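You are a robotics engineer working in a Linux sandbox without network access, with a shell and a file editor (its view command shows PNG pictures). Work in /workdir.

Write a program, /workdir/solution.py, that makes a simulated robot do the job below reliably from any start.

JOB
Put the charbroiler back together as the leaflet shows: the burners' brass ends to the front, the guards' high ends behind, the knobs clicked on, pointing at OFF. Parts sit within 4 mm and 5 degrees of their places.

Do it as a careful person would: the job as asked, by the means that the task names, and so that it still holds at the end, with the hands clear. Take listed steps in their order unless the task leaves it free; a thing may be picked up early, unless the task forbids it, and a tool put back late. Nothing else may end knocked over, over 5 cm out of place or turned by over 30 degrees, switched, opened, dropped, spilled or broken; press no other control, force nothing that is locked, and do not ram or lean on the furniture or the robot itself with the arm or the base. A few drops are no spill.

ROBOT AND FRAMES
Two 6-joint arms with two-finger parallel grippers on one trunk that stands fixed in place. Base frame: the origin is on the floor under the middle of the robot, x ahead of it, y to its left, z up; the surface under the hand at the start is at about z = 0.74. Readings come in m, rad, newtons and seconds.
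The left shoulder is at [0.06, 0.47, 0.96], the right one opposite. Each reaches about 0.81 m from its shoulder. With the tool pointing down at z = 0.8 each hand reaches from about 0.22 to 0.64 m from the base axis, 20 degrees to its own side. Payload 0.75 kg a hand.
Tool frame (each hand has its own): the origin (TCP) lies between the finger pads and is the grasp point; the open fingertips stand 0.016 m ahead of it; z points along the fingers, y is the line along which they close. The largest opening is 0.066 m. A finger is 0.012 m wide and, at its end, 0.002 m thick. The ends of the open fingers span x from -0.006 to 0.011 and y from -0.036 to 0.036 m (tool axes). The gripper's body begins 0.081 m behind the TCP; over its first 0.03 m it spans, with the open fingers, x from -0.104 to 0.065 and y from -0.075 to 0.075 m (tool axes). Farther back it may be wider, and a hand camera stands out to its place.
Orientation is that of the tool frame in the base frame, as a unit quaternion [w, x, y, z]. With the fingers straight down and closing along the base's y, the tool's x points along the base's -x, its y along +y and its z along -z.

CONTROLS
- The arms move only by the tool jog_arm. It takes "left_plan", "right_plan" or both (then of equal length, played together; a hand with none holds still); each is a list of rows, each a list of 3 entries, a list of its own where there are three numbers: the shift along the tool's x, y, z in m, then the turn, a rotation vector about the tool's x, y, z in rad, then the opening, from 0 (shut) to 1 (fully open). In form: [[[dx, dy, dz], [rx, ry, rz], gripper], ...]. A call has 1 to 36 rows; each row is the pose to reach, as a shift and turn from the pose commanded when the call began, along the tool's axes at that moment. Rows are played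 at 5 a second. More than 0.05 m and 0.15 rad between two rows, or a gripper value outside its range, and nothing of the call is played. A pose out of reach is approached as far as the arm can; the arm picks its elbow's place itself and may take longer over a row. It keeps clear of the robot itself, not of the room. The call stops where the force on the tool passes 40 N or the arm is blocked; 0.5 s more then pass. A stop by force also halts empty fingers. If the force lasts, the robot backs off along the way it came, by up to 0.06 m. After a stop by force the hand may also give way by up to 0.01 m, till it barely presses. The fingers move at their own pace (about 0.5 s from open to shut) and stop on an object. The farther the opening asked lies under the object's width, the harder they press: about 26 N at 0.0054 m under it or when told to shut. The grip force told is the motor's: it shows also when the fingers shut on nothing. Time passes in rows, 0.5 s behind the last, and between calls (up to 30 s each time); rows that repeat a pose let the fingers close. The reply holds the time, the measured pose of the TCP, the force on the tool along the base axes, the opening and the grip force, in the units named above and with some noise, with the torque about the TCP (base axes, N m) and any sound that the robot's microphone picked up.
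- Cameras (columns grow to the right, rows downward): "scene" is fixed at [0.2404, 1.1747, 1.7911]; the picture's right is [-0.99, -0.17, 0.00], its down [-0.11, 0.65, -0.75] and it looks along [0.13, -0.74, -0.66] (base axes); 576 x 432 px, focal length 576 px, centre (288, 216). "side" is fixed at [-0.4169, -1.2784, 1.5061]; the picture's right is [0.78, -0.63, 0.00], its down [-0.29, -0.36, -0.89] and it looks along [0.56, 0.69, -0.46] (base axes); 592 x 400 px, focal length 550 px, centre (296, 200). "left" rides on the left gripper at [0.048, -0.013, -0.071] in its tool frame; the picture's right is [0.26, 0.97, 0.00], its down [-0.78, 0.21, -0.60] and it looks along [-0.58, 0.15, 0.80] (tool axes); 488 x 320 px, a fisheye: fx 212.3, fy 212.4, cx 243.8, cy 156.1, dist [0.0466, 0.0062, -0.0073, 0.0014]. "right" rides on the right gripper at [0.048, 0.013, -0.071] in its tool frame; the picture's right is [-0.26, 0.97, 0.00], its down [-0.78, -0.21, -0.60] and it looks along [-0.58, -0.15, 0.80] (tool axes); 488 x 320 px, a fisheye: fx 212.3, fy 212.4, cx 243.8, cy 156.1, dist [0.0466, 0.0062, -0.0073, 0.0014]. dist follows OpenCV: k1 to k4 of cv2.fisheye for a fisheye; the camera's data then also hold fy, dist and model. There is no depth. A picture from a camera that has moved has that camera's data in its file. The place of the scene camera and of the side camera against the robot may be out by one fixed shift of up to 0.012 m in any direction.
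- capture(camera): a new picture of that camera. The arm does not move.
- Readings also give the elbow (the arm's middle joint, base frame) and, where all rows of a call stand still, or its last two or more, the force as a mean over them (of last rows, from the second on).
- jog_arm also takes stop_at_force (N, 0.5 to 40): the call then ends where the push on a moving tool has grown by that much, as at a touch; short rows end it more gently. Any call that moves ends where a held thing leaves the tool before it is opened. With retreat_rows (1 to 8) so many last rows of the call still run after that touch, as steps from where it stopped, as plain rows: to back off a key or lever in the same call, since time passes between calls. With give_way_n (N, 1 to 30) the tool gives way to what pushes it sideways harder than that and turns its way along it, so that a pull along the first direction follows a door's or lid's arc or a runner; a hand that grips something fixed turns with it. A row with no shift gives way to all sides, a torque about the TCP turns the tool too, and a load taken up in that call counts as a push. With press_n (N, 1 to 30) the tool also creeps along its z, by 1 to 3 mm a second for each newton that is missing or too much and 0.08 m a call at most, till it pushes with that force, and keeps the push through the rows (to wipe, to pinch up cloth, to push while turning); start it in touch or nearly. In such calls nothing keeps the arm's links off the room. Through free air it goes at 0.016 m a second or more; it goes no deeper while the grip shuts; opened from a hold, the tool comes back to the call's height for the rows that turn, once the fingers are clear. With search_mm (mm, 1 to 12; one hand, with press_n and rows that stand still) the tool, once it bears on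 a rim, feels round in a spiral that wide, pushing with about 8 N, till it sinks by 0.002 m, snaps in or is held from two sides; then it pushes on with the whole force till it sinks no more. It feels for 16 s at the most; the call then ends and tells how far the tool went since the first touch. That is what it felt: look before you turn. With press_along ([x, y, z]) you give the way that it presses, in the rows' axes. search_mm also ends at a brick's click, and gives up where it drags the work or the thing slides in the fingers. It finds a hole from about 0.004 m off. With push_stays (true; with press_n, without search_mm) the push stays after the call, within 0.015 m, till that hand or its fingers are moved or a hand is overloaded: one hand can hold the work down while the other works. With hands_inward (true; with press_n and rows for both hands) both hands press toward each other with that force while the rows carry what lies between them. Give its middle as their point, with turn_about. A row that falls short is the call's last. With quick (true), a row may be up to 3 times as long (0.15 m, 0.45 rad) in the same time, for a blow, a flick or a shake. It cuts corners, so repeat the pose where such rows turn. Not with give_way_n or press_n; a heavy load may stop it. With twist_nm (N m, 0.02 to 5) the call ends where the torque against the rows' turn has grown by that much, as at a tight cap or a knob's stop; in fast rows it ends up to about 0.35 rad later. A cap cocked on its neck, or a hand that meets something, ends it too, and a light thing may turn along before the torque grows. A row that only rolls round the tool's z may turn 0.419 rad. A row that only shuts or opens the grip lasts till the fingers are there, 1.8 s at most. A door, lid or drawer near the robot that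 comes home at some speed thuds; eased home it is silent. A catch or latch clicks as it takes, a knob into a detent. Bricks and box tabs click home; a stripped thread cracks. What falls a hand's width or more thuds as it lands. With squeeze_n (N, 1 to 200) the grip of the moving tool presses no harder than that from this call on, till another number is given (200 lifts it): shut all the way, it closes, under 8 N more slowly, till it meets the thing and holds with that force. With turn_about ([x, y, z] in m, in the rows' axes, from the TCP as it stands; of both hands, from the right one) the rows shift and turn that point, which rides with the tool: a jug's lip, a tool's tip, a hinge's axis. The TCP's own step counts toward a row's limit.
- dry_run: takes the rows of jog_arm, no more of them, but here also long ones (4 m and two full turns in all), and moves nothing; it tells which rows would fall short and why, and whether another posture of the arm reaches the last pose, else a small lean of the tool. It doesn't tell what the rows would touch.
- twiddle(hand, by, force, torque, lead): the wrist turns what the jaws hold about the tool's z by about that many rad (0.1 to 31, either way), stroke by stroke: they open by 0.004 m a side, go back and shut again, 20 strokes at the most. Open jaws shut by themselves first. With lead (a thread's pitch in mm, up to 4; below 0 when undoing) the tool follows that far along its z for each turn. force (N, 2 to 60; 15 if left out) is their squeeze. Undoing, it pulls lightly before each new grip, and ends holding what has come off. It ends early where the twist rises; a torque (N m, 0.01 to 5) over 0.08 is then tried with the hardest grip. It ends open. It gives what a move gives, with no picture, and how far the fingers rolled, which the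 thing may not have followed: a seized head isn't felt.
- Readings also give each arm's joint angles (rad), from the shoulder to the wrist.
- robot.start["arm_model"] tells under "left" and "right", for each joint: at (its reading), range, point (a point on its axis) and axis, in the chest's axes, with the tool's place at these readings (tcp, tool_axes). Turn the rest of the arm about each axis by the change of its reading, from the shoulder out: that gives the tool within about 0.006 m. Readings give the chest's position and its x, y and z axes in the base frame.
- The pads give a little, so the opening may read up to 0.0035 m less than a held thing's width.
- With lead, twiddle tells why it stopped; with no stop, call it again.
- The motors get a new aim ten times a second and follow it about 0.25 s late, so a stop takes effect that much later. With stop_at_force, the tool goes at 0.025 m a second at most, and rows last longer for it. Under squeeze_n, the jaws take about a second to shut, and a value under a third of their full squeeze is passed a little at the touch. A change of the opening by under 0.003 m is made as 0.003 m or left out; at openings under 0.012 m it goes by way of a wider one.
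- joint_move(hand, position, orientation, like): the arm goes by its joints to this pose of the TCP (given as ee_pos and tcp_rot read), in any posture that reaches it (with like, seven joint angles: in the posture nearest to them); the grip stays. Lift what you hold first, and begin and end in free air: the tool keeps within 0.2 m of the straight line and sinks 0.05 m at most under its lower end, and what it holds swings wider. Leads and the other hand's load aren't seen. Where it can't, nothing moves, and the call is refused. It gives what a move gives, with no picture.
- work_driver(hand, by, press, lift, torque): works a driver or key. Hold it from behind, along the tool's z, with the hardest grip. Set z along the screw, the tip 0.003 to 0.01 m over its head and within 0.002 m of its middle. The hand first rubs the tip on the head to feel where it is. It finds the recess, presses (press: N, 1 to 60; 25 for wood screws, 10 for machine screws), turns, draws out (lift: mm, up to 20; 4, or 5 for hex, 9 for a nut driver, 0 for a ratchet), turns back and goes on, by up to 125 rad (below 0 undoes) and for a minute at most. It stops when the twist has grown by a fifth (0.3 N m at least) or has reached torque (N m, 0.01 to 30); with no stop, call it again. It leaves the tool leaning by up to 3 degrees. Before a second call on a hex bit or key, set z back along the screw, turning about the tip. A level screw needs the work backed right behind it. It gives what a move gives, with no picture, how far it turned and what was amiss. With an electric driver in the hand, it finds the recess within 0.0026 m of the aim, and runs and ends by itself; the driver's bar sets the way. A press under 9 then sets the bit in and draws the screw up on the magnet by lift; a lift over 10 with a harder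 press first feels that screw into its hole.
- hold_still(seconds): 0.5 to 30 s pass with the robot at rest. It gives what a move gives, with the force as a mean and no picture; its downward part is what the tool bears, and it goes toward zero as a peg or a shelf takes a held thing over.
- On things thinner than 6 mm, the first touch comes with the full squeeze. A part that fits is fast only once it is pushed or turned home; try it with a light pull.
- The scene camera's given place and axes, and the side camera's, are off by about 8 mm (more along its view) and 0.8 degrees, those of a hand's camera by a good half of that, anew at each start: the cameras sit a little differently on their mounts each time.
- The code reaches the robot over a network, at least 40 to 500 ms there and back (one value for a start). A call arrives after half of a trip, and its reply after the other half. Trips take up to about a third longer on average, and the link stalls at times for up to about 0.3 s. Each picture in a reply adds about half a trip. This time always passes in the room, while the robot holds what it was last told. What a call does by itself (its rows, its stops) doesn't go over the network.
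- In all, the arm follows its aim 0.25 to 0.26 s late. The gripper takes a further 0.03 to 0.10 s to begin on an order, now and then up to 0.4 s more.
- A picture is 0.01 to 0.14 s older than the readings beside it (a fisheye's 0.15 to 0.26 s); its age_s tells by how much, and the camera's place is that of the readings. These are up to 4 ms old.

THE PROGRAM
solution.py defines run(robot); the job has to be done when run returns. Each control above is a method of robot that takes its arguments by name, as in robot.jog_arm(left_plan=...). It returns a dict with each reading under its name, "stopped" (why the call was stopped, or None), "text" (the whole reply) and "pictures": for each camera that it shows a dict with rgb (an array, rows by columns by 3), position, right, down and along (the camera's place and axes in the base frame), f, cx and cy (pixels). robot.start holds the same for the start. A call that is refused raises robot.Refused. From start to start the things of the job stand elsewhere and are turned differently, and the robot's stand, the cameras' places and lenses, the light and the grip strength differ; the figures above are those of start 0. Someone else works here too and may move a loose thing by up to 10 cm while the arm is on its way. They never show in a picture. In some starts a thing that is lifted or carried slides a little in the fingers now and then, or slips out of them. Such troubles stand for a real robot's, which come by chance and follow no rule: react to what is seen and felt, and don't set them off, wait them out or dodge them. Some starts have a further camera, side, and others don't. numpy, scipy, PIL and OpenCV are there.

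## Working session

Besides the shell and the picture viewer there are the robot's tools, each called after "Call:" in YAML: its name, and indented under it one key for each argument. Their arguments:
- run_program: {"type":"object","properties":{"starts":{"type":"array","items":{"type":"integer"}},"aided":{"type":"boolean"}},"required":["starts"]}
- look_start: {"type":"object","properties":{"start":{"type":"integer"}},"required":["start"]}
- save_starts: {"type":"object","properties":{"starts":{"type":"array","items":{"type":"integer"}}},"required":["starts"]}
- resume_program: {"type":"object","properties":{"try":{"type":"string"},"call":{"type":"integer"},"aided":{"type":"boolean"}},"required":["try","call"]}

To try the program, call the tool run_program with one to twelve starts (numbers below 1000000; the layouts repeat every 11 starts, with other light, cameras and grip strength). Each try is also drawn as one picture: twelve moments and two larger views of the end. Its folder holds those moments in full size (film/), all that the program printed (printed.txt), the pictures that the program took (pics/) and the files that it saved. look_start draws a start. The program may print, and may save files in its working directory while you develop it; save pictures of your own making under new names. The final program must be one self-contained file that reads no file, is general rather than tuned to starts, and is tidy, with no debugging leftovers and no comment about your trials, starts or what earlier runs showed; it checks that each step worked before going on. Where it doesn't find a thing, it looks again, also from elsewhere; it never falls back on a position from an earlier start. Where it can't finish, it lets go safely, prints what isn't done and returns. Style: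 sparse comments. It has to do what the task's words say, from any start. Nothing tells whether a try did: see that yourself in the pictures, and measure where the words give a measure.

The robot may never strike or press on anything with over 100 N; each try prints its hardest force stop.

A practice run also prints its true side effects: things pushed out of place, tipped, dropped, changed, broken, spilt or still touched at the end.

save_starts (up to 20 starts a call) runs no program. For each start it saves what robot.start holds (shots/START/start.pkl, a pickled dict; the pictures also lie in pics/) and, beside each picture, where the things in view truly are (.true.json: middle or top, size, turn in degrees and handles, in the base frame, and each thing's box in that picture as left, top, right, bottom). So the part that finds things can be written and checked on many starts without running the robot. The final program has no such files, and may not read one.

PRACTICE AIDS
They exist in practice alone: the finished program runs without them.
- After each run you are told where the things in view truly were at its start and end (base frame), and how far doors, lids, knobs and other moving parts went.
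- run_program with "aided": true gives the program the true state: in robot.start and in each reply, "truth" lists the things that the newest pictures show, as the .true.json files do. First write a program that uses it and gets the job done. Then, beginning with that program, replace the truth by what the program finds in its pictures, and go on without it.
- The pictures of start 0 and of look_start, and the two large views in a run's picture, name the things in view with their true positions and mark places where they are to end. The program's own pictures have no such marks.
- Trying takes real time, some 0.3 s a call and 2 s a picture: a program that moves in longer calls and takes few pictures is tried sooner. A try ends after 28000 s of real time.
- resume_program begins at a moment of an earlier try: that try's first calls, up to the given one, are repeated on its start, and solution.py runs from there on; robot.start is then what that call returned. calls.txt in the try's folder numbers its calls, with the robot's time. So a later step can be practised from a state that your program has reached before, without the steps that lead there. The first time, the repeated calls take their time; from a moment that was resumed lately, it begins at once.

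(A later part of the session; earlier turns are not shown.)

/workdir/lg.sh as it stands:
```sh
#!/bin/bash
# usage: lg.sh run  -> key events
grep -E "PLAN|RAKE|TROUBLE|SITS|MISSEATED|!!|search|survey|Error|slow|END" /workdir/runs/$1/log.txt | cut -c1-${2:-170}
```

Call:
run_program:
  starts: [35,40,41,42,43,44,45,49]
  aided: true

```text
start 35: the program ran to its end; ended at 3388 s after 1651 calls; force stops 1, the hardest at 40 N; side effects: none; picture: runs/029_start35/film.png
truly, at the start (base frame, m): tube burner middle [0.272, 0.256, 0.752], turned 3.0 degrees; flame radiant middle [0.53, 0.305, 0.753], turned 0.0 degrees; tube burner middle [0.367, 0.326, 0.752], turned 20.0 degrees; flame radiant middle [0.615, 0.333, 0.753], turned 5.0 degrees; tube burner middle [0.46, 0.319, 0.752], turned 3.0 degrees; flame radiant middle [0.692, 0.31, 0.753], turned 0.0 degrees; cast iron grate middle [0.33, -0.361, 0.752], turned 2.0 degrees; cast iron grate middle [0.431, -0.349, 0.752], turned -5.0 degrees; cast iron grate middle [0.529, -0.345, 0.752], turned 1.0 degrees; cast iron grate middle [0.628, -0.352, 0.752], turned -5.0 degrees; cast iron grate middle [0.762, -0.427, 0.752], turned 26.0 degrees; splash guard middle [0.468, 0.497, 0.781], turned -85.0 degrees; splash guard middle [0.473, 0.629, 0.781], turned 111.0 degrees; grease trough middle [0.663, -0.637, 0.76], turned -1.0 degrees; gas knob middle [0.323, -0.551, 0.755], turned -104.0 degrees; gas knob middle [0.456, -0.526, 0.755], turned -109.0 degrees
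truly, at the end (base frame, m): flame radiant middle [0.571, 0.078, 0.835], turned 90.0 degrees; tube burner middle [0.57, -0.021, 0.802], turned -90.0 degrees; flame radiant middle [0.571, -0.119, 0.835], turned -90.0 degrees; tube burner middle [0.569, 0.08, 0.802], turned -90.0 degrees; flame radiant middle [0.569, -0.021, 0.835], turned -90.0 degrees; cast iron grate middle [0.57, 0.101, 0.868], turned -90.0 degrees; cast iron grate middle [0.571, -0.142, 0.868], turned 90.0 degrees; cast iron grate middle [0.57, -0.083, 0.868], turned -90.0 degrees; cast iron grate middle [0.57, 0.042, 0.868], turned 91.0 degrees; cast iron grate middle [0.572, -0.02, 0.868], turned 90.0 degrees; splash guard middle [0.57, 0.139, 0.927], turned -90.0 degrees; splash guard middle [0.361, 0.002, 0.861], turned -180.0 degrees; grease trough middle [0.663, -0.637, 0.76], turned -1.0 degrees; gas knob middle [0.323, -0.551, 0.755], turned -104.0 degrees; gas knob middle [0.456, -0.526, 0.755], turned -109.0 degrees; gas knob middle [0.612, -0.557, 0.755], turned -89.0 degrees
a burner is not where it was seen
a grate keeps catching at an end
the right arm met something
a guard caught on its wall
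a guard is not where it was set down
a guard is missing
a guard is missing
a guard is missing
a guard is missing
a guard is missing
a guard is missing
a guard is missing
a guard is missing
not done: guards, troughs, knobs
seated 335100 calls 1651 sim 3388 cpu 529

start 40: the program ran to its end; ended at 953 s after 431 calls; force stops 0; side effects: none; picture: runs/029_start40/film.png
truly, at the start (base frame, m): tube burner middle [0.243, 0.202, 0.752], turned -1.0 degrees; flame radiant middle [0.525, 0.209, 0.753], turned 3.0 degrees; tube burner middle [0.397, 0.243, 0.752], turned 0.0 degrees; flame radiant middle [0.611, 0.183, 0.753], turned 5.0 degrees; tube burner middle [0.448, 0.224, 0.752], turned -5.0 degrees; flame radiant middle [0.702, 0.22, 0.753], turned -1.0 degrees; cast iron grate middle [0.33, -0.451, 0.752], turned 11.0 degrees; cast iron grate middle [0.433, -0.432, 0.752], turned 2.0 degrees; cast iron grate middle [0.514, -0.468, 0.752], turned -2.0 degrees; cast iron grate middle [0.62, -0.445, 0.752], turned -4.0 degrees; cast iron grate middle [0.769, -0.457, 0.752], turned -9.0 degrees; splash guard middle [0.568, 0.373, 0.781], turned -84.0 degrees; splash guard middle [0.467, 0.457, 0.781], turned -85.0 degrees; grease trough middle [0.588, -0.708, 0.76], turned -94.0 degrees; gas knob middle [0.283, -0.617, 0.755], turned 109.0 degrees; gas knob middle [0.423, -0.626, 0.755], turned -123.0 degrees
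truly, at the end (base frame, m): tube burner middle [0.57, -0.019, 0.802], turned -90.0 degrees; flame radiant middle [0.57, -0.22, 0.835], turned -90.0 degrees; tube burner middle [0.571, -0.22, 0.802], turned -91.0 degrees; flame radiant middle [0.57, -0.021, 0.835], turned -90.0 degrees; tube burner middle [0.57, -0.12, 0.802], turned -90.0 degrees; flame radiant middle [0.37, -0.085, 0.833], turned 0.0 degrees; cast iron grate middle [0.33, -0.451, 0.752], turned 11.0 degrees; cast iron grate middle [0.433, -0.432, 0.752], turned 2.0 degrees; cast iron grate middle [0.514, -0.468, 0.752], turned -2.0 degrees; cast iron grate middle [0.62, -0.445, 0.752], turned -4.0 degrees; cast iron grate middle [0.769, -0.457, 0.752], turned -9.0 degrees; splash guard middle [0.568, 0.373, 0.781], turned -84.0 degrees; splash guard middle [0.467, 0.457, 0.781], turned -85.0 degrees; grease trough middle [0.588, -0.708, 0.76], turned -94.0 degrees; gas knob middle [0.283, -0.617, 0.755], turned 109.0 degrees; gas knob middle [0.423, -0.626, 0.755], turned -123.0 degrees
a radiant is not where it was seen
a radiant slipped out of the fingers
no radiant can be taken
no radiant can be taken
no radiant can be taken
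no radiant can be taken
no radiant can be taken
no radiant can be taken
no radiant can be taken
no radiant can be taken
not done: radiants, grates, guards, troughs, knobs
seated 320000 calls 431 sim 953 cpu 354

start 41: the program ran to its end; ended at 1629 s after 677 calls; force stops 8, the hardest at 61 N; side effects: none; picture: runs/029_start41/film.png
truly, at the start (base frame, m): tube burner middle [0.307, 0.322, 0.752], turned 2.0 degrees; flame radiant middle [0.522, 0.364, 0.753], turned -5.0 degrees; tube burner middle [0.387, 0.345, 0.752], turned -4.0 degrees; flame radiant middle [0.604, 0.335, 0.753], turned 3.0 degrees; tube burner middle [0.45, 0.371, 0.752], turned 3.0 degrees; flame radiant middle [0.699, 0.343, 0.753], turned 6.0 degrees; cast iron grate middle [0.281, -0.293, 0.752], turned 164.0 degrees; cast iron grate middle [0.414, -0.3, 0.752], turned -3.0 degrees; cast iron grate middle [0.511, -0.307, 0.752], turned -5.0 degrees; cast iron grate middle [0.641, -0.29, 0.752], turned -164.0 degrees; cast iron grate middle [0.769, -0.313, 0.752], turned 9.0 degrees; splash guard middle [0.528, 0.516, 0.781], turned -90.0 degrees; splash guard middle [0.544, 0.64, 0.781], turned -130.0 degrees; grease trough middle [0.654, -0.486, 0.76], turned 176.0 degrees; gas knob middle [0.364, -0.475, 0.755], turned -72.0 degrees; gas knob middle [0.494, -0.55, 0.755], turned -112.0 degrees
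truly, at the end (base frame, m): tube burner middle [0.569, 0.129, 0.802], turned -90.0 degrees; flame radiant middle [0.569, -0.069, 0.835], turned 90.0 degrees; tube burner middle [0.569, -0.071, 0.802], turned -90.0 degrees; flame radiant middle [0.57, 0.13, 0.835], turned 90.0 degrees; tube burner middle [0.57, 0.03, 0.802], turned -90.0 degrees; flame radiant middle [0.571, 0.031, 0.835], turned 90.0 degrees; cast iron grate middle [0.556, -0.091, 0.871], turned -90.0 degrees; cast iron grate middle [0.57, -0.049, 0.885], turned -103.0 degrees; cast iron grate middle [0.511, -0.307, 0.752], turned -5.0 degrees; cast iron grate middle [0.641, -0.29, 0.752], turned -164.0 degrees; cast iron grate middle [0.769, -0.313, 0.752], turned 9.0 degrees; splash guard middle [0.528, 0.516, 0.781], turned -90.0 degrees; splash guard middle [0.544, 0.64, 0.781], turned -130.0 degrees; grease trough middle [0.654, -0.486, 0.76], turned 176.0 degrees; gas knob middle [0.364, -0.475, 0.755], turned -72.0 degrees; gas knob middle [0.494, -0.55, 0.755], turned -112.0 degrees
a grate slipped out of the fingers
the right arm met something
the right arm met something
the right arm met something
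the right arm fell short
a grate is not where it was seen
the right arm met something
the right arm met something
the right arm met something
the right arm met something
not done: grates, guards, troughs, knobs
seated 330000 calls 677 sim 1629 cpu 284

start 42: the program ran to its end; ended at 1999 s after 937 calls; force stops 0; side effects: none; picture: runs/029_start42/film.png
truly, at the start (base frame, m): tube burner middle [0.259, 0.4, 0.752], turned 13.0 degrees; flame radiant middle [0.48, 0.339, 0.753], turned -1.0 degrees; tube burner middle [0.335, 0.333, 0.752], turned 2.0 degrees; flame radiant middle [0.555, 0.37, 0.753], turned -3.0 degrees; tube burner middle [0.4, 0.347, 0.752], turned -2.0 degrees; flame radiant middle [0.671, 0.358, 0.753], turned -3.0 degrees; cast iron grate middle [0.274, -0.329, 0.752], turned 1.0 degrees; cast iron grate middle [0.365, -0.306, 0.752], turned -5.0 degrees; cast iron grate middle [0.466, -0.286, 0.752], turned 4.0 degrees; cast iron grate middle [0.56, -0.31, 0.752], turned 0.0 degrees; cast iron grate middle [0.752, -0.357, 0.752], turned -87.0 degrees; splash guard middle [0.471, 0.527, 0.781], turned -91.0 degrees; splash guard middle [0.556, 0.594, 0.781], turned -81.0 degrees; grease trough middle [0.671, -0.553, 0.76], turned -131.0 degrees; gas knob middle [0.294, -0.531, 0.755], turned -43.0 degrees; gas knob middle [0.361, -0.515, 0.755], turned -108.0 degrees
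truly, at the end (base frame, m): tube burner middle [0.52, 0.13, 0.802], turned -90.0 degrees; flame radiant middle [0.521, 0.129, 0.835], turned 90.0 degrees; tube burner middle [0.519, -0.071, 0.802], turned -90.0 degrees; flame radiant middle [0.52, -0.07, 0.835], turned -90.0 degrees; tube burner middle [0.519, 0.031, 0.802], turned -90.0 degrees; flame radiant middle [0.519, 0.03, 0.835], turned 90.0 degrees; cast iron grate middle [0.521, -0.091, 0.868], turned 90.0 degrees; cast iron grate middle [0.52, 0.149, 0.868], turned -90.0 degrees; cast iron grate middle [0.521, -0.031, 0.868], turned -90.0 degrees; cast iron grate middle [0.519, 0.09, 0.868], turned -90.0 degrees; cast iron grate middle [0.521, 0.029, 0.868], turned 90.0 degrees; splash guard middle [0.521, 0.189, 0.927], turned -90.0 degrees; splash guard middle [0.522, -0.129, 0.927], turned -90.0 degrees; grease trough middle [0.355, 0.031, 0.82], turned -90.0 degrees; gas knob middle [0.288, -0.07, 0.836], turned -90.0 degrees; gas knob middle [0.288, 0.03, 0.836], turned -90.0 degrees
the right arm met something
a grate keeps catching at an end
all parts are in place
seated 335213 calls 937 sim 1999 cpu 270

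start 43: the program ran to its end; ended at 2936 s after 1404 calls; force stops 0; side effects: none; picture: runs/029_start43/film.png
truly, at the start (base frame, m): tube burner middle [0.253, 0.328, 0.752], turned 21.0 degrees; flame radiant middle [0.476, 0.312, 0.753], turned -5.0 degrees; tube burner middle [0.33, 0.31, 0.752], turned 0.0 degrees; flame radiant middle [0.565, 0.293, 0.753], turned 4.0 degrees; tube burner middle [0.395, 0.317, 0.752], turned 9.0 degrees; flame radiant middle [0.661, 0.279, 0.753], turned 1.0 degrees; cast iron grate middle [0.231, -0.341, 0.752], turned 10.0 degrees; cast iron grate middle [0.361, -0.356, 0.752], turned 8.0 degrees; cast iron grate middle [0.483, -0.349, 0.752], turned -2.0 degrees; cast iron grate middle [0.56, -0.36, 0.752], turned 0.0 degrees; cast iron grate middle [0.745, -0.377, 0.752], turned 53.0 degrees; splash guard middle [0.384, 0.483, 0.781], turned -92.0 degrees; splash guard middle [0.501, 0.576, 0.781], turned -92.0 degrees; grease trough middle [0.528, -0.652, 0.76], turned -165.0 degrees; gas knob middle [0.297, -0.572, 0.755], turned -158.0 degrees; gas knob middle [0.384, -0.552, 0.755], turned -92.0 degrees
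truly, at the end (base frame, m): tube burner middle [0.52, -0.12, 0.802], turned -90.0 degrees; flame radiant middle [0.521, 0.079, 0.835], turned -90.0 degrees; tube burner middle [0.52, -0.02, 0.802], turned -90.0 degrees; flame radiant middle [0.52, -0.119, 0.835], turned -90.0 degrees; tube burner middle [0.52, 0.081, 0.802], turned -90.0 degrees; flame radiant middle [0.52, -0.019, 0.835], turned 90.0 degrees; cast iron grate middle [0.521, -0.141, 0.868], turned -90.0 degrees; cast iron grate middle [0.521, 0.099, 0.868], turned -90.0 degrees; cast iron grate middle [0.521, -0.081, 0.868], turned -90.0 degrees; cast iron grate middle [0.52, 0.04, 0.868], turned 90.0 degrees; cast iron grate middle [0.521, -0.02, 0.868], turned 90.0 degrees; splash guard middle [0.521, 0.139, 0.927], turned -90.0 degrees; splash guard middle [0.461, -0.035, 0.888], turned 134.0 degrees; grease trough middle [0.528, -0.652, 0.76], turned -165.0 degrees; gas knob middle [0.297, -0.572, 0.755], turned -158.0 degrees; gas knob middle [0.384, -0.552, 0.755], turned -92.0 degrees
a grate slipped out of the fingers
a guard caught on its wall
a guard slipped out of the fingers
a guard is missing
a guard is missing
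a guard is missing
a guard is missing
a guard is missing
a guard is missing
a guard is missing
a guard is missing
not done: guards, troughs, knobs
seated 335100 calls 1404 sim 2936 cpu 518

start 44: the program ran to its end; ended at 2043 s after 927 calls; force stops 0; side effects: none; picture: runs/029_start44/film.png
truly, at the start (base frame, m): tube burner middle [0.237, 0.181, 0.752], turned -20.0 degrees; flame radiant middle [0.477, 0.206, 0.753], turned -3.0 degrees; tube burner middle [0.328, 0.224, 0.752], turned -9.0 degrees; flame radiant middle [0.56, 0.234, 0.753], turned 1.0 degrees; tube burner middle [0.406, 0.188, 0.752], turned 3.0 degrees; flame radiant middle [0.652, 0.233, 0.753], turned -169.0 degrees; cast iron grate middle [0.282, -0.463, 0.752], turned 10.0 degrees; cast iron grate middle [0.38, -0.46, 0.752], turned 0.0 degrees; cast iron grate middle [0.472, -0.457, 0.752], turned -2.0 degrees; cast iron grate middle [0.615, -0.457, 0.752], turned 2.0 degrees; cast iron grate middle [0.743, -0.365, 0.752], turned -160.0 degrees; splash guard middle [0.389, 0.393, 0.781], turned -93.0 degrees; splash guard middle [0.561, 0.514, 0.781], turned 57.0 degrees; grease trough middle [0.542, -0.752, 0.76], turned 164.0 degrees; gas knob middle [0.332, -0.68, 0.755], turned -136.0 degrees; gas knob middle [0.392, -0.64, 0.755], turned -90.0 degrees
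truly, at the end (base frame, m): tube burner middle [0.521, -0.02, 0.802], turned -90.0 degrees; flame radiant middle [0.521, -0.219, 0.835], turned -90.0 degrees; tube burner middle [0.521, -0.12, 0.802], turned -90.0 degrees; flame radiant middle [0.52, -0.021, 0.835], turned -90.0 degrees; tube burner middle [0.52, -0.219, 0.802], turned -90.0 degrees; flame radiant middle [0.52, -0.119, 0.835], turned -90.0 degrees; cast iron grate middle [0.52, 0.0, 0.868], turned -90.0 degrees; cast iron grate middle [0.518, -0.239, 0.868], turned 90.0 degrees; cast iron grate middle [0.521, -0.18, 0.868], turned 90.0 degrees; cast iron grate middle [0.521, -0.059, 0.868], turned -90.0 degrees; cast iron grate middle [0.521, -0.12, 0.868], turned -90.0 degrees; splash guard middle [0.519, 0.039, 0.927], turned -90.0 degrees; splash guard middle [0.521, -0.279, 0.927], turned -90.0 degrees; grease trough middle [0.356, -0.121, 0.82], turned -90.0 degrees; gas knob middle [0.288, -0.12, 0.836], turned -91.0 degrees; gas knob middle [0.288, -0.22, 0.836], turned -91.0 degrees
a burner is not where it was seen
all parts are in place
seated 335213 calls 927 sim 2043 cpu 277

start 45: the program ran to its end; ended at 1907 s after 886 calls; force stops 0; side effects: none; picture: runs/029_start45/film.png
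truly, at the start (base frame, m): tube burner middle [0.245, 0.263, 0.752], turned 27.0 degrees; flame radiant middle [0.474, 0.268, 0.753], turned -2.0 degrees; tube burner middle [0.343, 0.282, 0.752], turned -4.0 degrees; flame radiant middle [0.598, 0.252, 0.753], turned -4.0 degrees; tube burner middle [0.412, 0.251, 0.752], turned -1.0 degrees; flame radiant middle [0.678, 0.281, 0.753], turned 0.0 degrees; cast iron grate middle [0.263, -0.385, 0.752], turned 16.0 degrees; cast iron grate middle [0.374, -0.42, 0.752], turned -1.0 degrees; cast iron grate middle [0.467, -0.388, 0.752], turned 8.0 degrees; cast iron grate middle [0.573, -0.449, 0.752], turned 4.0 degrees; cast iron grate middle [0.698, -0.442, 0.752], turned 14.0 degrees; splash guard middle [0.441, 0.417, 0.781], turned -91.0 degrees; splash guard middle [0.367, 0.533, 0.781], turned -91.0 degrees; grease trough middle [0.626, -0.686, 0.76], turned -145.0 degrees; gas knob middle [0.267, -0.552, 0.755], turned -175.0 degrees; gas knob middle [0.35, -0.628, 0.755], turned -92.0 degrees
truly, at the end (base frame, m): tube burner middle [0.52, -0.069, 0.802], turned -90.0 degrees; flame radiant middle [0.519, 0.03, 0.835], turned 90.0 degrees; tube burner middle [0.52, 0.029, 0.802], turned -90.0 degrees; tube burner middle [0.519, -0.169, 0.802], turned -90.0 degrees; cast iron grate middle [0.521, -0.189, 0.868], turned 90.0 degrees; cast iron grate middle [0.521, 0.051, 0.868], turned 90.0 degrees; cast iron grate middle [0.521, -0.13, 0.868], turned -90.0 degrees; cast iron grate middle [0.519, -0.008, 0.868], turned 90.0 degrees; cast iron grate middle [0.521, -0.067, 0.868], turned 90.0 degrees; splash guard middle [0.52, 0.089, 0.927], turned -90.0 degrees; splash guard middle [0.521, -0.229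, 0.927], turned -90.0 degrees; grease trough middle [0.353, -0.07, 0.82], turned -90.0 degrees; gas knob middle [0.288, -0.07, 0.836], turned -90.0 degrees; gas knob middle [0.288, -0.17, 0.836], turned -90.0 degrees; gas knob middle [0.288, 0.03, 0.836], turned -90.0 degrees
all parts are in place
seated 335213 calls 886 sim 1907 cpu 264

start 49: the program ran to its end; ended at 1902 s after 942 calls; force stops 0; side effects: none; picture: runs/029_start49/film.png
truly, at the start (base frame, m): tube burner middle [0.264, 0.413, 0.752], turned 11.0 degrees; flame radiant middle [0.47, 0.36, 0.753], turned 0.0 degrees; tube burner middle [0.337, 0.391, 0.752], turned -1.0 degrees; flame radiant middle [0.563, 0.355, 0.753], turned -1.0 degrees; tube burner middle [0.39, 0.333, 0.752], turned 7.0 degrees; flame radiant middle [0.658, 0.344, 0.753], turned -2.0 degrees; cast iron grate middle [0.258, -0.324, 0.752], turned -14.0 degrees; cast iron grate middle [0.378, -0.315, 0.752], turned 4.0 degrees; cast iron grate middle [0.474, -0.302, 0.752], turned -1.0 degrees; cast iron grate middle [0.555, -0.303, 0.752], turned 3.0 degrees; cast iron grate middle [0.697, -0.304, 0.752], turned 21.0 degrees; splash guard middle [0.457, 0.551, 0.781], turned -103.0 degrees; splash guard middle [0.439, 0.67, 0.781], turned -100.0 degrees; grease trough middle [0.698, -0.546, 0.76], turned 89.0 degrees; gas knob middle [0.334, -0.548, 0.755], turned -69.0 degrees; gas knob middle [0.397, -0.505, 0.755], turned -80.0 degrees
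truly, at the end (base frame, m): tube burner middle [0.52, 0.129, 0.802], turned -90.0 degrees; flame radiant middle [0.52, 0.129, 0.835], turned -90.0 degrees; tube burner middle [0.52, 0.03, 0.802], turned -91.0 degrees; flame radiant middle [0.52, -0.069, 0.835], turned -90.0 degrees; tube burner middle [0.519, -0.071, 0.802], turned -90.0 degrees; flame radiant middle [0.52, 0.031, 0.835], turned 90.0 degrees; cast iron grate middle [0.521, -0.091, 0.868], turned 90.0 degrees; cast iron grate middle [0.519, 0.15, 0.868], turned -90.0 degrees; cast iron grate middle [0.521, -0.03, 0.868], turned -90.0 degrees; cast iron grate middle [0.521, 0.091, 0.868], turned 90.0 degrees; cast iron grate middle [0.521, 0.03, 0.868], turned 90.0 degrees; splash guard middle [0.521, 0.189, 0.927], turned -90.0 degrees; splash guard middle [0.52, -0.129, 0.927], turned -90.0 degrees; grease trough middle [0.354, 0.03, 0.82], turned 90.0 degrees; gas knob middle [0.288, 0.03, 0.836], turned -90.0 degrees; gas knob middle [0.288, -0.07, 0.836], turned -91.0 degrees
all parts are in place
seated 335213 calls 942 sim 1901 cpu 254
```

```bash
cd /workdir && ./lg.sh 029_start35 150 | awk '$1>600' | grep -v "^ *[0-9]* search 0" | head -50; cat lr.sh lt.sh; head -20 t15.py
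```

```text
 608 PLAN grate [374. -27. 820.] cost 4.3 0.2s seat 3 l p-40 r0 o0 w41 t0 z0 op5.0 h50 | l p-40 r0 o0 w41 t0 z0 op5.0 h26
 621 PLAN grate [371. -25. 872.] cost 3.2 0.1s seat 3 l p-40 r0 o0 w41 t0 z0 op5.0 h26
 641 SITS grate [0.4 2.6 0.  0.  0.  0.4] true-mine [-0.9  0.8  0.7] yaw -0.3
 641 RAKE grate (array([-12.,  27.,   0.]), 0.026000000000000002, True) [32, 32]
 652 RAKE grate (array([-279.,   29.,    0.]), 0.026000000000000002, True) [42, 42, 42, 42, 42, 42, 42, 42, 42, 42, 42]
 665 PLAN grate [ 476. -391.  740.] cost 5.1 0.2s seat 4 r p40 r0 o1 w10 t0 z0 op5.0 h50 | r p40 r0 o1 w10 t0 z0 op5.0 h26
 678 PLAN grate [ 473. -392.  791.] cost 2.0 0.1s seat 4 r p40 r0 o1 w10 t0 z0 op5.0 h26
 721 TROUBLE a grate keeps catching at an end
 722 PLAN grate [571. -31. 905.] cost 5.8 0.1s seat 4 r p46 r0 o1 w10 t0 z0 op5.0 h26
 776 !! jog_arm stopped in row 5 (right hand): the force on the tool passed its limit at 40 N (the readings are from after the stop); the commanded po
 776 TROUBLE the right arm met something
 777 PLAN grate [567. -28. 893.] cost 8.9 0.1s seat 4 r p51 r1 o-2 w10 t0 z0 op3.5 h26
 865 SITS grate [-1.  -0.1  0.   0.   0.  -0.1] true-mine [-0.6  0.3  0.7] yaw 0.1
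 865 PLAN guard [488. 618. 740.] cost 1.2 0.1s seat 1 l p32 r0 o15 w2 t0 z0 op7.0 h50 | l p32 r0 o15 w2 t-6 z1 op7.0 h39
 879 PLAN guard [489. 620. 792.] cost 0.4 0.1s seat 1 l p32 r-0 o15 w2 t-6 z1 op7.0 h39
 893 TROUBLE a guard caught on its wall
 894 PLAN guard [582. 125. 936.] cost 1.2 0.1s seat None l p34 r0 o8 w2 t0 z0 op7.0 h50
 907 PLAN guard [361. -23. 820.] cost 1.1 0.2s seat 1 l p-32 r0 o15 w2 t0 z0 op7.0 h50 | l p-32 r0 o15 w2 t-6 z1 op7.0 h39
 919 PLAN guard [363. -24. 875.] cost 0.5 0.1s seat 1 l p-32 r0 o15 w2 t-6 z1 op7.0 h39
 921 PLAN guard [557. 123. 920.] cost 1.3 0.1s seat None l p-36 r0 o15 w2 t0 z0 op7.0 h50
 931 PLAN guard [360. -33. 820.] cost 1.1 0.2s seat 1 l p-32 r0 o15 w2 t0 z0 op7.0 h50 | l p-32 r0 o15 w2 t-6 z1 op7.0 h39
 946 PLAN guard [361. -30. 873.] cost 1.3 0.1s seat None l p-36 r-0 o15 w2 t0 z0 op7.0 h50
 956 PLAN guard [359. -32. 820.] cost 1.1 0.2s seat 1 l p-32 r0 o15 w2 t0 z0 op7.0 h50 | l p-32 r0 o15 w2 t-6 z1 op7.0 h39
 967 PLAN guard [356. -28. 868.] cost 1.3 0.1s seat None l p-36 r-0 o15 w2 t0 z0 op7.0 h50
 978 PLAN guard [360. -33. 820.] cost 1.1 0.2s seat 1 l p-32 r0 o15 w2 t0 z0 op7.0 h50 | l p-32 r0 o15 w2 t-6 z1 op7.0 h39
 989 PLAN guard [361. -31. 873.] cost 1.3 0.1s seat None l p-36 r0 o15 w2 t0 z0 op7.0 h50
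1003 TROUBLE a guard is not where it was set down
1017 search heaps []
1083 PLAN guard [480. 486. 740.] cost 3.2 0.1s seat 1 l p24 r0 o14 w2 t12 z1 op7.0 h50 | l p24 r0 o14 w2 t-6 z1 op7.0 h39
1098 PLAN guard [482. 498. 794.] cost 1.0 0.1s seat 1 l p24 r-0 o14 w2 t-6 z1 op7.0 h39
1122 SITS guard [0.1 0.2 0.  0.  0.  0. ] true-mine [ 0.3 -0.2  2.1] yaw 0.0
1188 TROUBLE a guard is missing
1254 TROUBLE a guard is missing
1320 TROUBLE a guard is missing
1386 TROUBLE a guard is missing
1452 TROUBLE a guard is missing
1518 TROUBLE a guard is missing
1584 TROUBLE a guard is missing
1651 END sim 3388 s cpu 529 s
#!/bin/bash
# usage: lr.sh run a b -> log lines of calls a..b
awk -v a=$2 -v b=$3 '$1>=a && $1<=b' /workdir/runs/$1/log.txt | sed -E 's/ +/ /g; s/dtool \[[^]]*\] ?//; s/true-mine/T/' | cut -c1-${4:-190}
#!/bin/bash
# usage: lt.sh run pattern before after [k] [width] -> log lines round the k-th match
n=$(grep -n -E "$2" /workdir/runs/$1/log.txt | sed -n "${5:-1}p" | cut -d: -f1)
sed -n "$((n-$3)),$((n+$4))p" /workdir/runs/$1/log.txt | sed -E 's/ +/ /g; s/dtool \[[^]]*\] ?//; s/true-mine/T/; s/right joints allow.*//; s/left joints allow.*//; s/creep err/ce/; s/look body/lb/' | cut -c1-${6:-170}
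exec(open('off.py').read())
import sys
K={k.name:k for k in KINDS}
def get(run,n):
    return next(d for d in pickle.load(open('runs/%s/dump.pkl'%run,'rb')) if d['n']==n)
def panel(d,gamma=0.6,s=1.5,overlay=True):
    pic=Picture(d['raw']); im=(255*(pic.rgb/255)**gamma).astype(np.uint8); im=cv2.resize(im,None,fx=s,fy=s,interpolation=cv2.INTER_CUBIC)
    if overlay:
      for i,(k,T,seat) in enumerate(d['parts']):
        if norm(T[:3,3]-d['camera'][:3,3])>.3: continue
        E=Edges(pic,K[k].shape,inv(d['camera'])@T,spacing=7)
        for u in E.uv: cv2.circle(im,tuple(int(x) for x in ((u+.5)*s-.5).round()),1,(0,255,0) if i==d['load'] else (0,200,255),-1)
    cv2.putText(im,str(d['n']),(5,20),0,.7,(255,255,0),2)
    return im
if __name__=='__main__':
    ims=[panel(get(*(a.split(':')[0],int(a.split(':')[1])))) for a in sys.argv[1:]]
    if len(ims)%2: ims.append(0*ims[0])
    cv2.imwrite('view/a.png',np.vstack([np.hstack(ims[i:i+2]) for i in range(0,len(ims),2)])[...,::-1])
```

```bash
cd /workdir && ./lr.sh 029_start35 865 1003 150 | grep -v "creep err" | sed 's/look body/lb/' | head -90
```

```text
 865 lb n449 s0.66 
 865 measure grate True n815 s0.56 d [-1. -0.1 1.5 0.1 -0.4 -0.1] T [-0.5 0.3 -0.8] yaw 0.1
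 865 SITS grate [-1. -0.1 0. 0. 0. -0.1] T [-0.6 0.3 0.7] yaw 0.1
 865 PLAN guard [488. 618. 740.] cost 1.2 0.1s seat 1 l p32 r0 o15 w2 t0 z0 op7.0 h50 | l p32 r0 o15 w2 t-6 z1 op7.0 h39
 869 lb n0 s0.00 
 869 measure guard True n456 s0.61 d [-0.4 -0. 0. 0. 0. -0.2] T [-0. 0.3 -0.1] yaw 0.5
 871 lb n0 s0.00 
 871 measure guard True n445 s0.64 d [-0.2 -0.3 0. 0. 0. 0.1] T [ 0.2 0.6 -0.1] yaw 0.5
 876 fingers 0.0 -> 2.4 F33 moved [-0.7 -0.2 0.3 0.1 -0.1 0. ]
 879 lb n0 s0.00 | load s0.65/3 d[-0. -0. 0. -0. -0. -0.] T [-0.5 0.3 0.8] yaw 0.4
 879 PLAN guard [489. 620. 792.] cost 0.4 0.1s seat 1 l p32 r-0 o15 w2 t-6 z1 op7.0 h39
 882 lb n507 s0.64 | load s0.51/12 d[ 0. 0.1 -0. 0. -0. -0. ] | x-10.6 y-2.0,-0.8 z36.3,37.5 T [ 0.2 -0.2 0.2] yaw -0.2
 885 lb n483 s0.61 | load s0.50/3 d[-0. -0. -0. -0. -0. 0.] | x-5.9 y6.1,7.6 z29.9,39.9 T [ 0.8 -0.5 0.2] yaw -0.3
 889 lb n439 s0.68 | load s0.51/12 d[ 0. 0. -0. 0. -0. -0.] | x-0.2 y4.4,3.9 z17.0,15.3 T [ 0.3 -0.1 1. ] yaw 0.2
 893 lb n369 s0.64 | load s0.43/12 d[ 8. -0.1 -0.1 0. -0. 0.1] | x7.5 y-1.0,-1.3 z7.1,4.1 T [-5.6 -0.1 -3.5] yaw 0.1
 893 TROUBLE a guard caught on its wall
 894 PLAN guard [582. 125. 936.] cost 1.2 0.1s seat None l p34 r0 o8 w2 t0 z0 op7.0 h50
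 897 lb n381 s0.66 | load s0.50/3 d[-0. -0.1 0. -0. -0. -0.1] | x0.4 y0.5,-0.2 z47.1,46.5 T [-6.1 0.4 -4.4] yaw 0.2
 899 lb n390 s0.68 | load s0.53/3 d[-0. 0. 0. 0. -0. 0.] | x0.4 y0.6,-1.9 z8.1,7.6 T [-6.1 1.2 -4.4] yaw -0.4
 907 lb n459 s0.68 
 907 measure guard True n465 s0.51 d [-4.7 1. 0. 0. 0. -0.1] T [0.1 0.6 0.4] yaw 0.2
 907 PLAN guard [361. -23. 820.] cost 1.1 0.2s seat 1 l p-32 r0 o15 w2 t0 z0 op7.0 h50 | l p-32 r0 o15 w2 t-6 z1 op7.0 h39
 910 lb n476 s0.61 
 910 measure guard True n251 s0.52 d [-0.2 0.2 0. 0. 0. -0.3] T [0.3 0.3 0.4] yaw 0.4
 912 lb n446 s0.65 
 912 measure guard True n243 s0.54 d [ 0.4 -0.4 0. 0. 0. -0. ] T [-0.1 0.7 0.4] yaw 0.4
 916 fingers 0.0 -> 2.4 F33 moved [ 0. -0.1 0. 0. 0. 0. ]
 919 lb n515 s0.68 | load s0.53/12 d[-0. 0.1 -0. 0. 0. 0. ] T [1. 0.8 1.4] yaw -0.3
 919 PLAN guard [363. -24. 875.] cost 0.5 0.1s seat 1 l p-32 r0 o15 w2 t-6 z1 op7.0 h39
 921 lb n194 s0.54 | load s0.65/3 d[ 0. -0.2 0. -0. 4. -0. ] | x-16.9 y-2.0,-3.9 z44.4,25.2 T [ 3.4 -0.5 0.4] yaw 0.5
 921 PLAN guard [557. 123. 920.] cost 1.3 0.1s seat None l p-36 r0 o15 w2 t0 z0 op7.0 h50
 923 lb n477 s0.65 | load s0.55/12 d[ 0. -0. 0. -0. -0. -0.] | x1.1 y0.2,0.7 z45.1,44.9 T [2.3 1.1 0.4] yaw -0.0
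 925 lb n429 s0.68 | load s0.53/3 d[-0. 0. -0. 0. 0. 0.] | x0.8 y-0.2,1.1 z8.0,8.8 T [2.7 1.2 1. ] yaw -0.2
 931 lb n525 s0.64 
 931 measure guard True n234 s0.58 d [ 5.3 -0.3 0. 0. 0. -0.2] T [-3.9 0.9 0.4] yaw 0.2
 931 PLAN guard [360. -33. 820.] cost 1.1 0.2s seat 1 l p-32 r0 o15 w2 t0 z0 op7.0 h50 | l p-32 r0 o15 w2 t-6 z1 op7.0 h39
 934 lb n521 s0.60 
 934 measure guard True n237 s0.55 d [ 0.2 0.4 0. 0. 0. -0.1] T [-4.1 0.5 0.4] yaw 0.3
 936 lb n445 s0.62 
 936 measure guard True n249 s0.59 d [ 0.2 -0.2 0. 0. 0. -0.1] T [-4.3 0.7 0.4] yaw 0.4
 943 fingers 0.0 -> 2.4 F33 moved [-0.4 -0. -0.7 0. -0.1 -0. ]
 946 lb n521 s0.66 | load s0.52/12 d[-0. 0. -0. -0. 4. 0.] T [-2.9 0.8 1.3] yaw 0.1
 946 PLAN guard [361. -30. 873.] cost 1.3 0.1s seat None l p-36 r-0 o15 w2 t0 z0 op7.0 h50
 948 lb n506 s0.70 | load s0.53/3 d[-0. 0. -0. -0. -0. 0.] | x0.5 y0.7,0.5 z49.6,49.1 T [-3.2 0. 0.1] yaw 0.1
 950 lb n434 s0.65 | load s0.48/12 d[ 0. -0.1 -0. 0. 0. -0. ] | x-0.3 y-0.0,-0.8 z10.5,10.7 T [-3.3 1.1 -0.2] yaw 0.2
 956 lb n485 s0.63 
 956 measure guard True n237 s0.55 d [ 4.7 -1.3 0. 0. 0. -0. ] T [-8.3 0.8 0.4] yaw 0.1
 956 PLAN guard [359. -32. 820.] cost 1.1 0.2s seat 1 l p-32 r0 o15 w2 t0 z0 op7.0 h50 | l p-32 r0 o15 w2 t-6 z1 op7.0 h39
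 959 lb n501 s0.62 
 959 measure guard True n238 s0.54 d [-0.6 -0.2 0. 0. 0. -0.1] T [-7.8 1. 0.4] yaw 0.2
 961 lb n445 s0.63 
 961 measure guard True n244 s0.53 d [0.8 0.2 0. 0. 0. 0. ] T [-8.6 0.8 0.4] yaw 0.2
 964 fingers 0.0 -> 2.4 F33 moved [ 0.3 0.4 0.5 -0.1 0. 0.1]
 967 lb n515 s0.66 | load s0.52/12 d[-0. 0. -0. 0. 4. 0.] T [-7.8 0.6 0.2] yaw -0.1
 967 PLAN guard [356. -28. 868.] cost 1.3 0.1s seat None l p-36 r-0 o15 w2 t0 z0 op7.0 h50
 969 lb n520 s0.69 | load s0.53/3 d[-0. 0. -0. -0. 0. -0.] | x0.1 y-0.6,-2.0 z49.9,49.1 T [-7.8 0.1 -1.1] yaw 0.4
 971 lb n414 s0.63 | load s0.43/12 d[-0. 0. -0. 0. 0. 0.] | x-0.5 y0.9,2.0 z8.6,8.6 T [-8.1 0.7 -1.2] yaw -0.2
 978 lb n509 s0.64 
 978 measure guard True n233 s0.49 d [ 5.5 -0.2 0. 0. 0. -0.2] T [-15.1 0.7 0.4] yaw 0.2
 978 PLAN guard [360. -33. 820.] cost 1.1 0.2s seat 1 l p-32 r0 o15 w2 t0 z0 op7.0 h50 | l p-32 r0 o15 w2 t-6 z1 op7.0 h39
 981 lb n500 s0.62 
 981 measure guard True n244 s0.50 d [-0.5 0.1 0. 0. 0. -0.1] T [-14.6 0.6 0.4] yaw 0.3
 983 lb n449 s0.59 
 983 measure guard True n254 s0.54 d [ 0.5 -0.1 0. 0. 0. -0. ] T [-15.1 0.7 0.4] yaw 0.4
 986 fingers 0.0 -> 2.4 F32 moved [ 0.3 0.1 0.5 -0. -0. -0. ]
 989 lb n533 s0.66 | load s0.45/12 d[-0. 0.1 -0. 0. 4. 0. ] T [-14.3 0.2 -0.6] yaw -0.3
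 989 PLAN guard [361. -31. 873.] cost 1.3 0.1s seat None l p-36 r0 o15 w2 t0 z0 op7.0 h50
 991 lb n531 s0.70 | load s0.46/3 d[-0. 0. -0. 0. 0. 0.] | x1.3 y-0.2,-0.7 z50.3,49.3 T [-14.1 0.1 -1.4] yaw 0.2
 993 lb n415 s0.64 | load s0.46/12 d[-8. -0.2 0. -0. -0. -0. ] | x7.2 y0.5,1.4 z15.5,16.4 T [-20.7 1. -6.5] yaw -0.1
 995 lb n422 s0.63 | load s0.46/3 d[-0. 0.1 -0. 0. 0. 0. ] | x1.3 y0.6,-0.3 z10.7,9.2 T [-21.2 0.3 -5.5] yaw 0.3
1003 lb n502 s0.67 
1003 measure guard False n231 s0.39 d [0. 0. 0. 0. 0. 0.] T [-21.6 1.6 0.4] yaw 0.1
1003 TROUBLE a guard is not where it was set down
```

```bash
cd /workdir && python3 t15.py 029_start35:893 029_start35:921 029_start35:956 029_start35:1003; cat src/c_vision.py | sed -n 60,215p
```

```text
        return self.free[v, u].reshape(uv.shape[:-1]) > 0


class Edges:
    """The edges of a shape that a picture should show at pose T (shape to camera)."""

    def __init__(self, pic, shape, T, others=(), backlit=False, spacing=3.0):
        self.pic, self.shape = pic, shape
        eye = inv(T)[:3, 3]
        uv = pic.project(carry(T, shape.P))
        sight = eye - shape.P
        one, two = (shape.n1 * sight).sum(1) > 0, (shape.n2 * sight).sum(1) > 0
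        facing = np.select([shape.kind == shape.ROUND, shape.kind == shape.MARK], [one != two, two], one | two)
        i = np.flatnonzero(facing & pic.shows(uv))
        cells = np.c_[shape.edge[i], uv[i] // spacing].astype(np.int64) @ (1 << 24, 1 << 12, 1)
        i = i[np.sort(np.unique(cells, return_index=True)[1])]
        lifted = shape.P[i] + shape.out[i] * 0.4 * MM
        hidden, backed = shape.crossed(lifted, eye) if len(i) else (np.zeros(0, bool),) * 2
        for other, pose in others:
            if len(i):
                into = inv(pose) @ T
                before, behind = other.crossed(carry(into, lifted), inv(pose)[:3, 3])
                hidden, backed = hidden | before, backed | behind
        rim = (one != two)[i] & ~backed & np.isin(shape.kind[i], (shape.CREASE, shape.ROUND))
        keep = ~hidden & (rim | (not shape.outline_only))
        self.index, self.rim = i[keep], rim[keep]
        i = self.index
        kind, tone = shape.kind[i], shape.tone[i]
        self.sign = np.where(kind == shape.MARK, np.where(tone == 'white', -1, 1), self.rim & (tone == 'iron') & backlit)
        self.outward = np.where((kind == shape.MARK)[:, None], shape.n1[i], shape.out[i])
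        self.edge = np.unique(shape.edge[i], return_inverse=True)[1]
        self.place(T)

    def __len__(self):
        return len(self.index)

    def place(self, T):
        P, R = self.shape.P[self.index], T[:3, :3]
        X = carry(T, P)
        self.uv = self.pic.project(X)
        slope = (self.pic.project(X[:, None] + 1e-5 * R.T) - self.uv[:, None]) / 1e-5
        self.along = unit(np.einsum('nk,nkc->nc', self.shape.T[self.index], slope))
        across = self.along[:, ::-1] * (1, -1)
        flip = np.einsum('nk,nkc,nc->n', self.outward, slope, across) < 0
        self.across = np.where(flip[:, None], -across, across)
        g = np.einsum('nkc,nc->nk', slope, self.across)
        self.J = np.c_[g, np.cross(P, g)]

    def evidence(self, reach, step):
        """Edge strength across each point, for offsets from -reach to reach pixels."""
        pad = int(round(3 / step))
        offsets = np.arange(-int(reach / step) - pad, int(reach / step) + pad + 1) * step
        line = self.uv[:, None] + self.across[:, None] * offsets[:, None]
        band = line[:, None] + self.along[:, None, None] * np.arange(-3, 3.1, 1.5)[:, None, None]
        values = self.pic.read(self.pic.rgb, band).mean(1)
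        first = gaussian_filter1d(values, 0.8 / step, axis=1, order=1) / step
        second = gaussian_filter1d(values - values.mean(1, keepdims=True), 1.0 / step, axis=1, order=2) / step ** 2
        strength = np.sqrt((first ** 2 + 1.5 * second ** 2).mean(2))
        signed = np.maximum(first.mean(2) * self.sign[:, None], 0)
        level = gaussian_filter1d(values.mean(2), 2 / step, axis=1)
        floor = 0.35 * self.pic.noise + 0.008 * level
        strength = np.where(self.sign[:, None] != 0, signed, strength)
        floor = np.where(self.sign[:, None] != 0, floor + 0.04 * level, floor)
        inner = slice(pad, -pad)
        return offsets[inner], strength[:, inner], floor[:, inner], self.pic.shows(line)[:, inner]

    def match(self, window):
        """Offset of the likeliest edge near each point, and how clear it is (0 to 1)."""
        d, s, floor, shown = self.evidence(2.5 * window + 0.5, 0.5)
        peak = (s[:, 1:-1] >= s[:, :-2]) & (s[:, 1:-1] > s[:, 2:]) & shown[:, 1:-1]
        clear = (s ** 2 / (s ** 2 + 4 * floor ** 2))[:, 1:-1] * peak
        k = (clear * np.sqrt(s[:, 1:-1]) * np.exp(-0.5 * (d[1:-1] / window) ** 2)).argmax(1)
        n = np.arange(len(k))
        a, b, c = s[n, k], s[n, k + 1], s[n, k + 2]
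        return d[k + 1] + np.clip(0.25 * (c - a) / np.maximum(2 * b - a - c, 1e-6), -0.25, 0.25), clear[n, k]

    def weights(self, offset, clear, window):
        """Inverse variances; the points of one edge share its error."""
        w = clear / (1 + (offset / window) ** 2) ** 2
        bias = 0.25 ** 2 + (0.2 * MM * norm(self.J[:, :3], axis=1)) ** 2
        return w / (0.7 ** 2 + np.bincount(self.edge, clear)[self.edge] * bias / 2)

    def search(self, cov, rng, tries):
        """Twists within the covariance that lay the edges best on those of the picture."""
        root = np.linalg.cholesky(cov + 1e-14 * np.eye(6))
        A = self.J @ root
        reach = int(np.clip(3 * np.percentile(norm(A, axis=1), 80), 5, 45))
        _, s, floor, shown = self.evidence(reach, 1.0)
        table = s ** 2 / (s ** 2 + 9 * floor ** 2) * np.clip(s / gaussian_filter1d(s + 1e-3, 2.5, axis=1), 0, 1.6)
        table = (table - gaussian_filter1d(table, 6, axis=1)) * shown
        weight = 1 / np.sqrt(1 + np.bincount(self.edge)[self.edge] / 8)
        table = np.pad(table * weight[:, None], ((0, 0), (1, 1))).astype(np.float32)
        pick = rng.permutation(len(A))[:400]
        A, table = A[pick].astype(np.float32), table[pick]
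        rows = np.arange(len(A)) * table.shape[1]
        gain = 60 / weight[pick].sum()
        sharp = A.T @ A / len(A)
        z = (rng.standard_normal((tries, 6)) * 1.2).astype(np.float32)
        z[0] = 0
        for blur, keep in ((2.5, 60), (1.6, 40), (1.0, 20), (0.6, 10), (0.6, 10)):
            soft = gaussian_filter1d(table, blur, axis=1).ravel() * max(blur, 1)
            columns = np.clip(z @ A.T + (reach + 1.5), 0, 2 * reach + 2).astype(np.int32)
            score = gain * soft[columns + rows].sum(1) - 0.5 * (z ** 2).sum(1)
            order = np.argsort(-score)
            best = []
            while len(order) and len(best) < keep:
                best.append(z[order[0]])
                gap = z[order] - best[-1]
                order = order[((gap @ sharp) * gap).sum(1) > (0.8 * blur) ** 2]
            best = np.array(best)
            jitter = np.linalg.cholesky(np.linalg.inv(sharp / (0.45 * blur) ** 2 + 2 * np.eye(6)))
            z = np.vstack([best] * 60)
            z[len(best):] += rng.standard_normal((len(z) - len(best), 6)) @ jitter.T
        return best @ root.T


class Fit:
    """Pose of a shape in the camera's frame, from a guess with a covariance in the shape's own axes."""

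    def __init__(self, pic, shape, guess, cov, others=(), backlit=False, tries=3000, runs=2):
        self.pose, self.cov, self.info = guess, cov, np.zeros((6, 6))
        self.count = self.support = self.rim_support = 0
        self.surprise, self.merit = 0.0, -np.inf
        self.pull = np.zeros(6)
        edges = Edges(pic, shape, guess, others, backlit)
        if len(edges) < 12:
            return
        starts = edges.search(cov, np.random.default_rng(0), tries)[:runs] if tries else np.zeros((1, 6))
        prior = np.linalg.inv(cov + 1e-14 * np.eye(6))
        for start in starts:
            T = guess @ twist(start)
            edges = Edges(pic, shape, T, others, backlit)
            if len(edges) < 12:
                continue
            for window in (2.0, 1.4, 1.0, 1.0):
                offset, clear = edges.match(window)
                away = untwist(inv(guess) @ T)
                step = np.zeros(6)
                for _ in range(4):
                    w = edges.weights(offset - edges.J @ step, clear, window)
                    info = edges.J.T @ (edges.J * w[:, None])
                    step = np.linalg.solve(info + prior, edges.J.T @ (w * offset) - prior @ away)
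                T = T @ twist(step)
                left = offset - edges.J @ step
                edges.place(T)
            away = untwist(inv(guess) @ T)
            hit = clear * np.exp(-0.5 * (left / 0.8) ** 2)
            share = 1 / np.sqrt(1 + np.bincount(edges.edge)[edges.edge] / 8)
            support = hit @ share / share.sum()
            merit = 80 * support - 0.5 * away @ prior @ away
            if merit > self.merit:
                self.pose, self.info, self.cov = T, info, np.linalg.inv(info + prior)
                self.count, self.support, self.merit = len(edges), support, merit
                self.rim_support = hit[edges.rim].mean() if edges.rim.any() else 0
                self.surprise, self.pull = away @ prior @ away, prior @ away
                self.edges, self.hit = edges, hit
```

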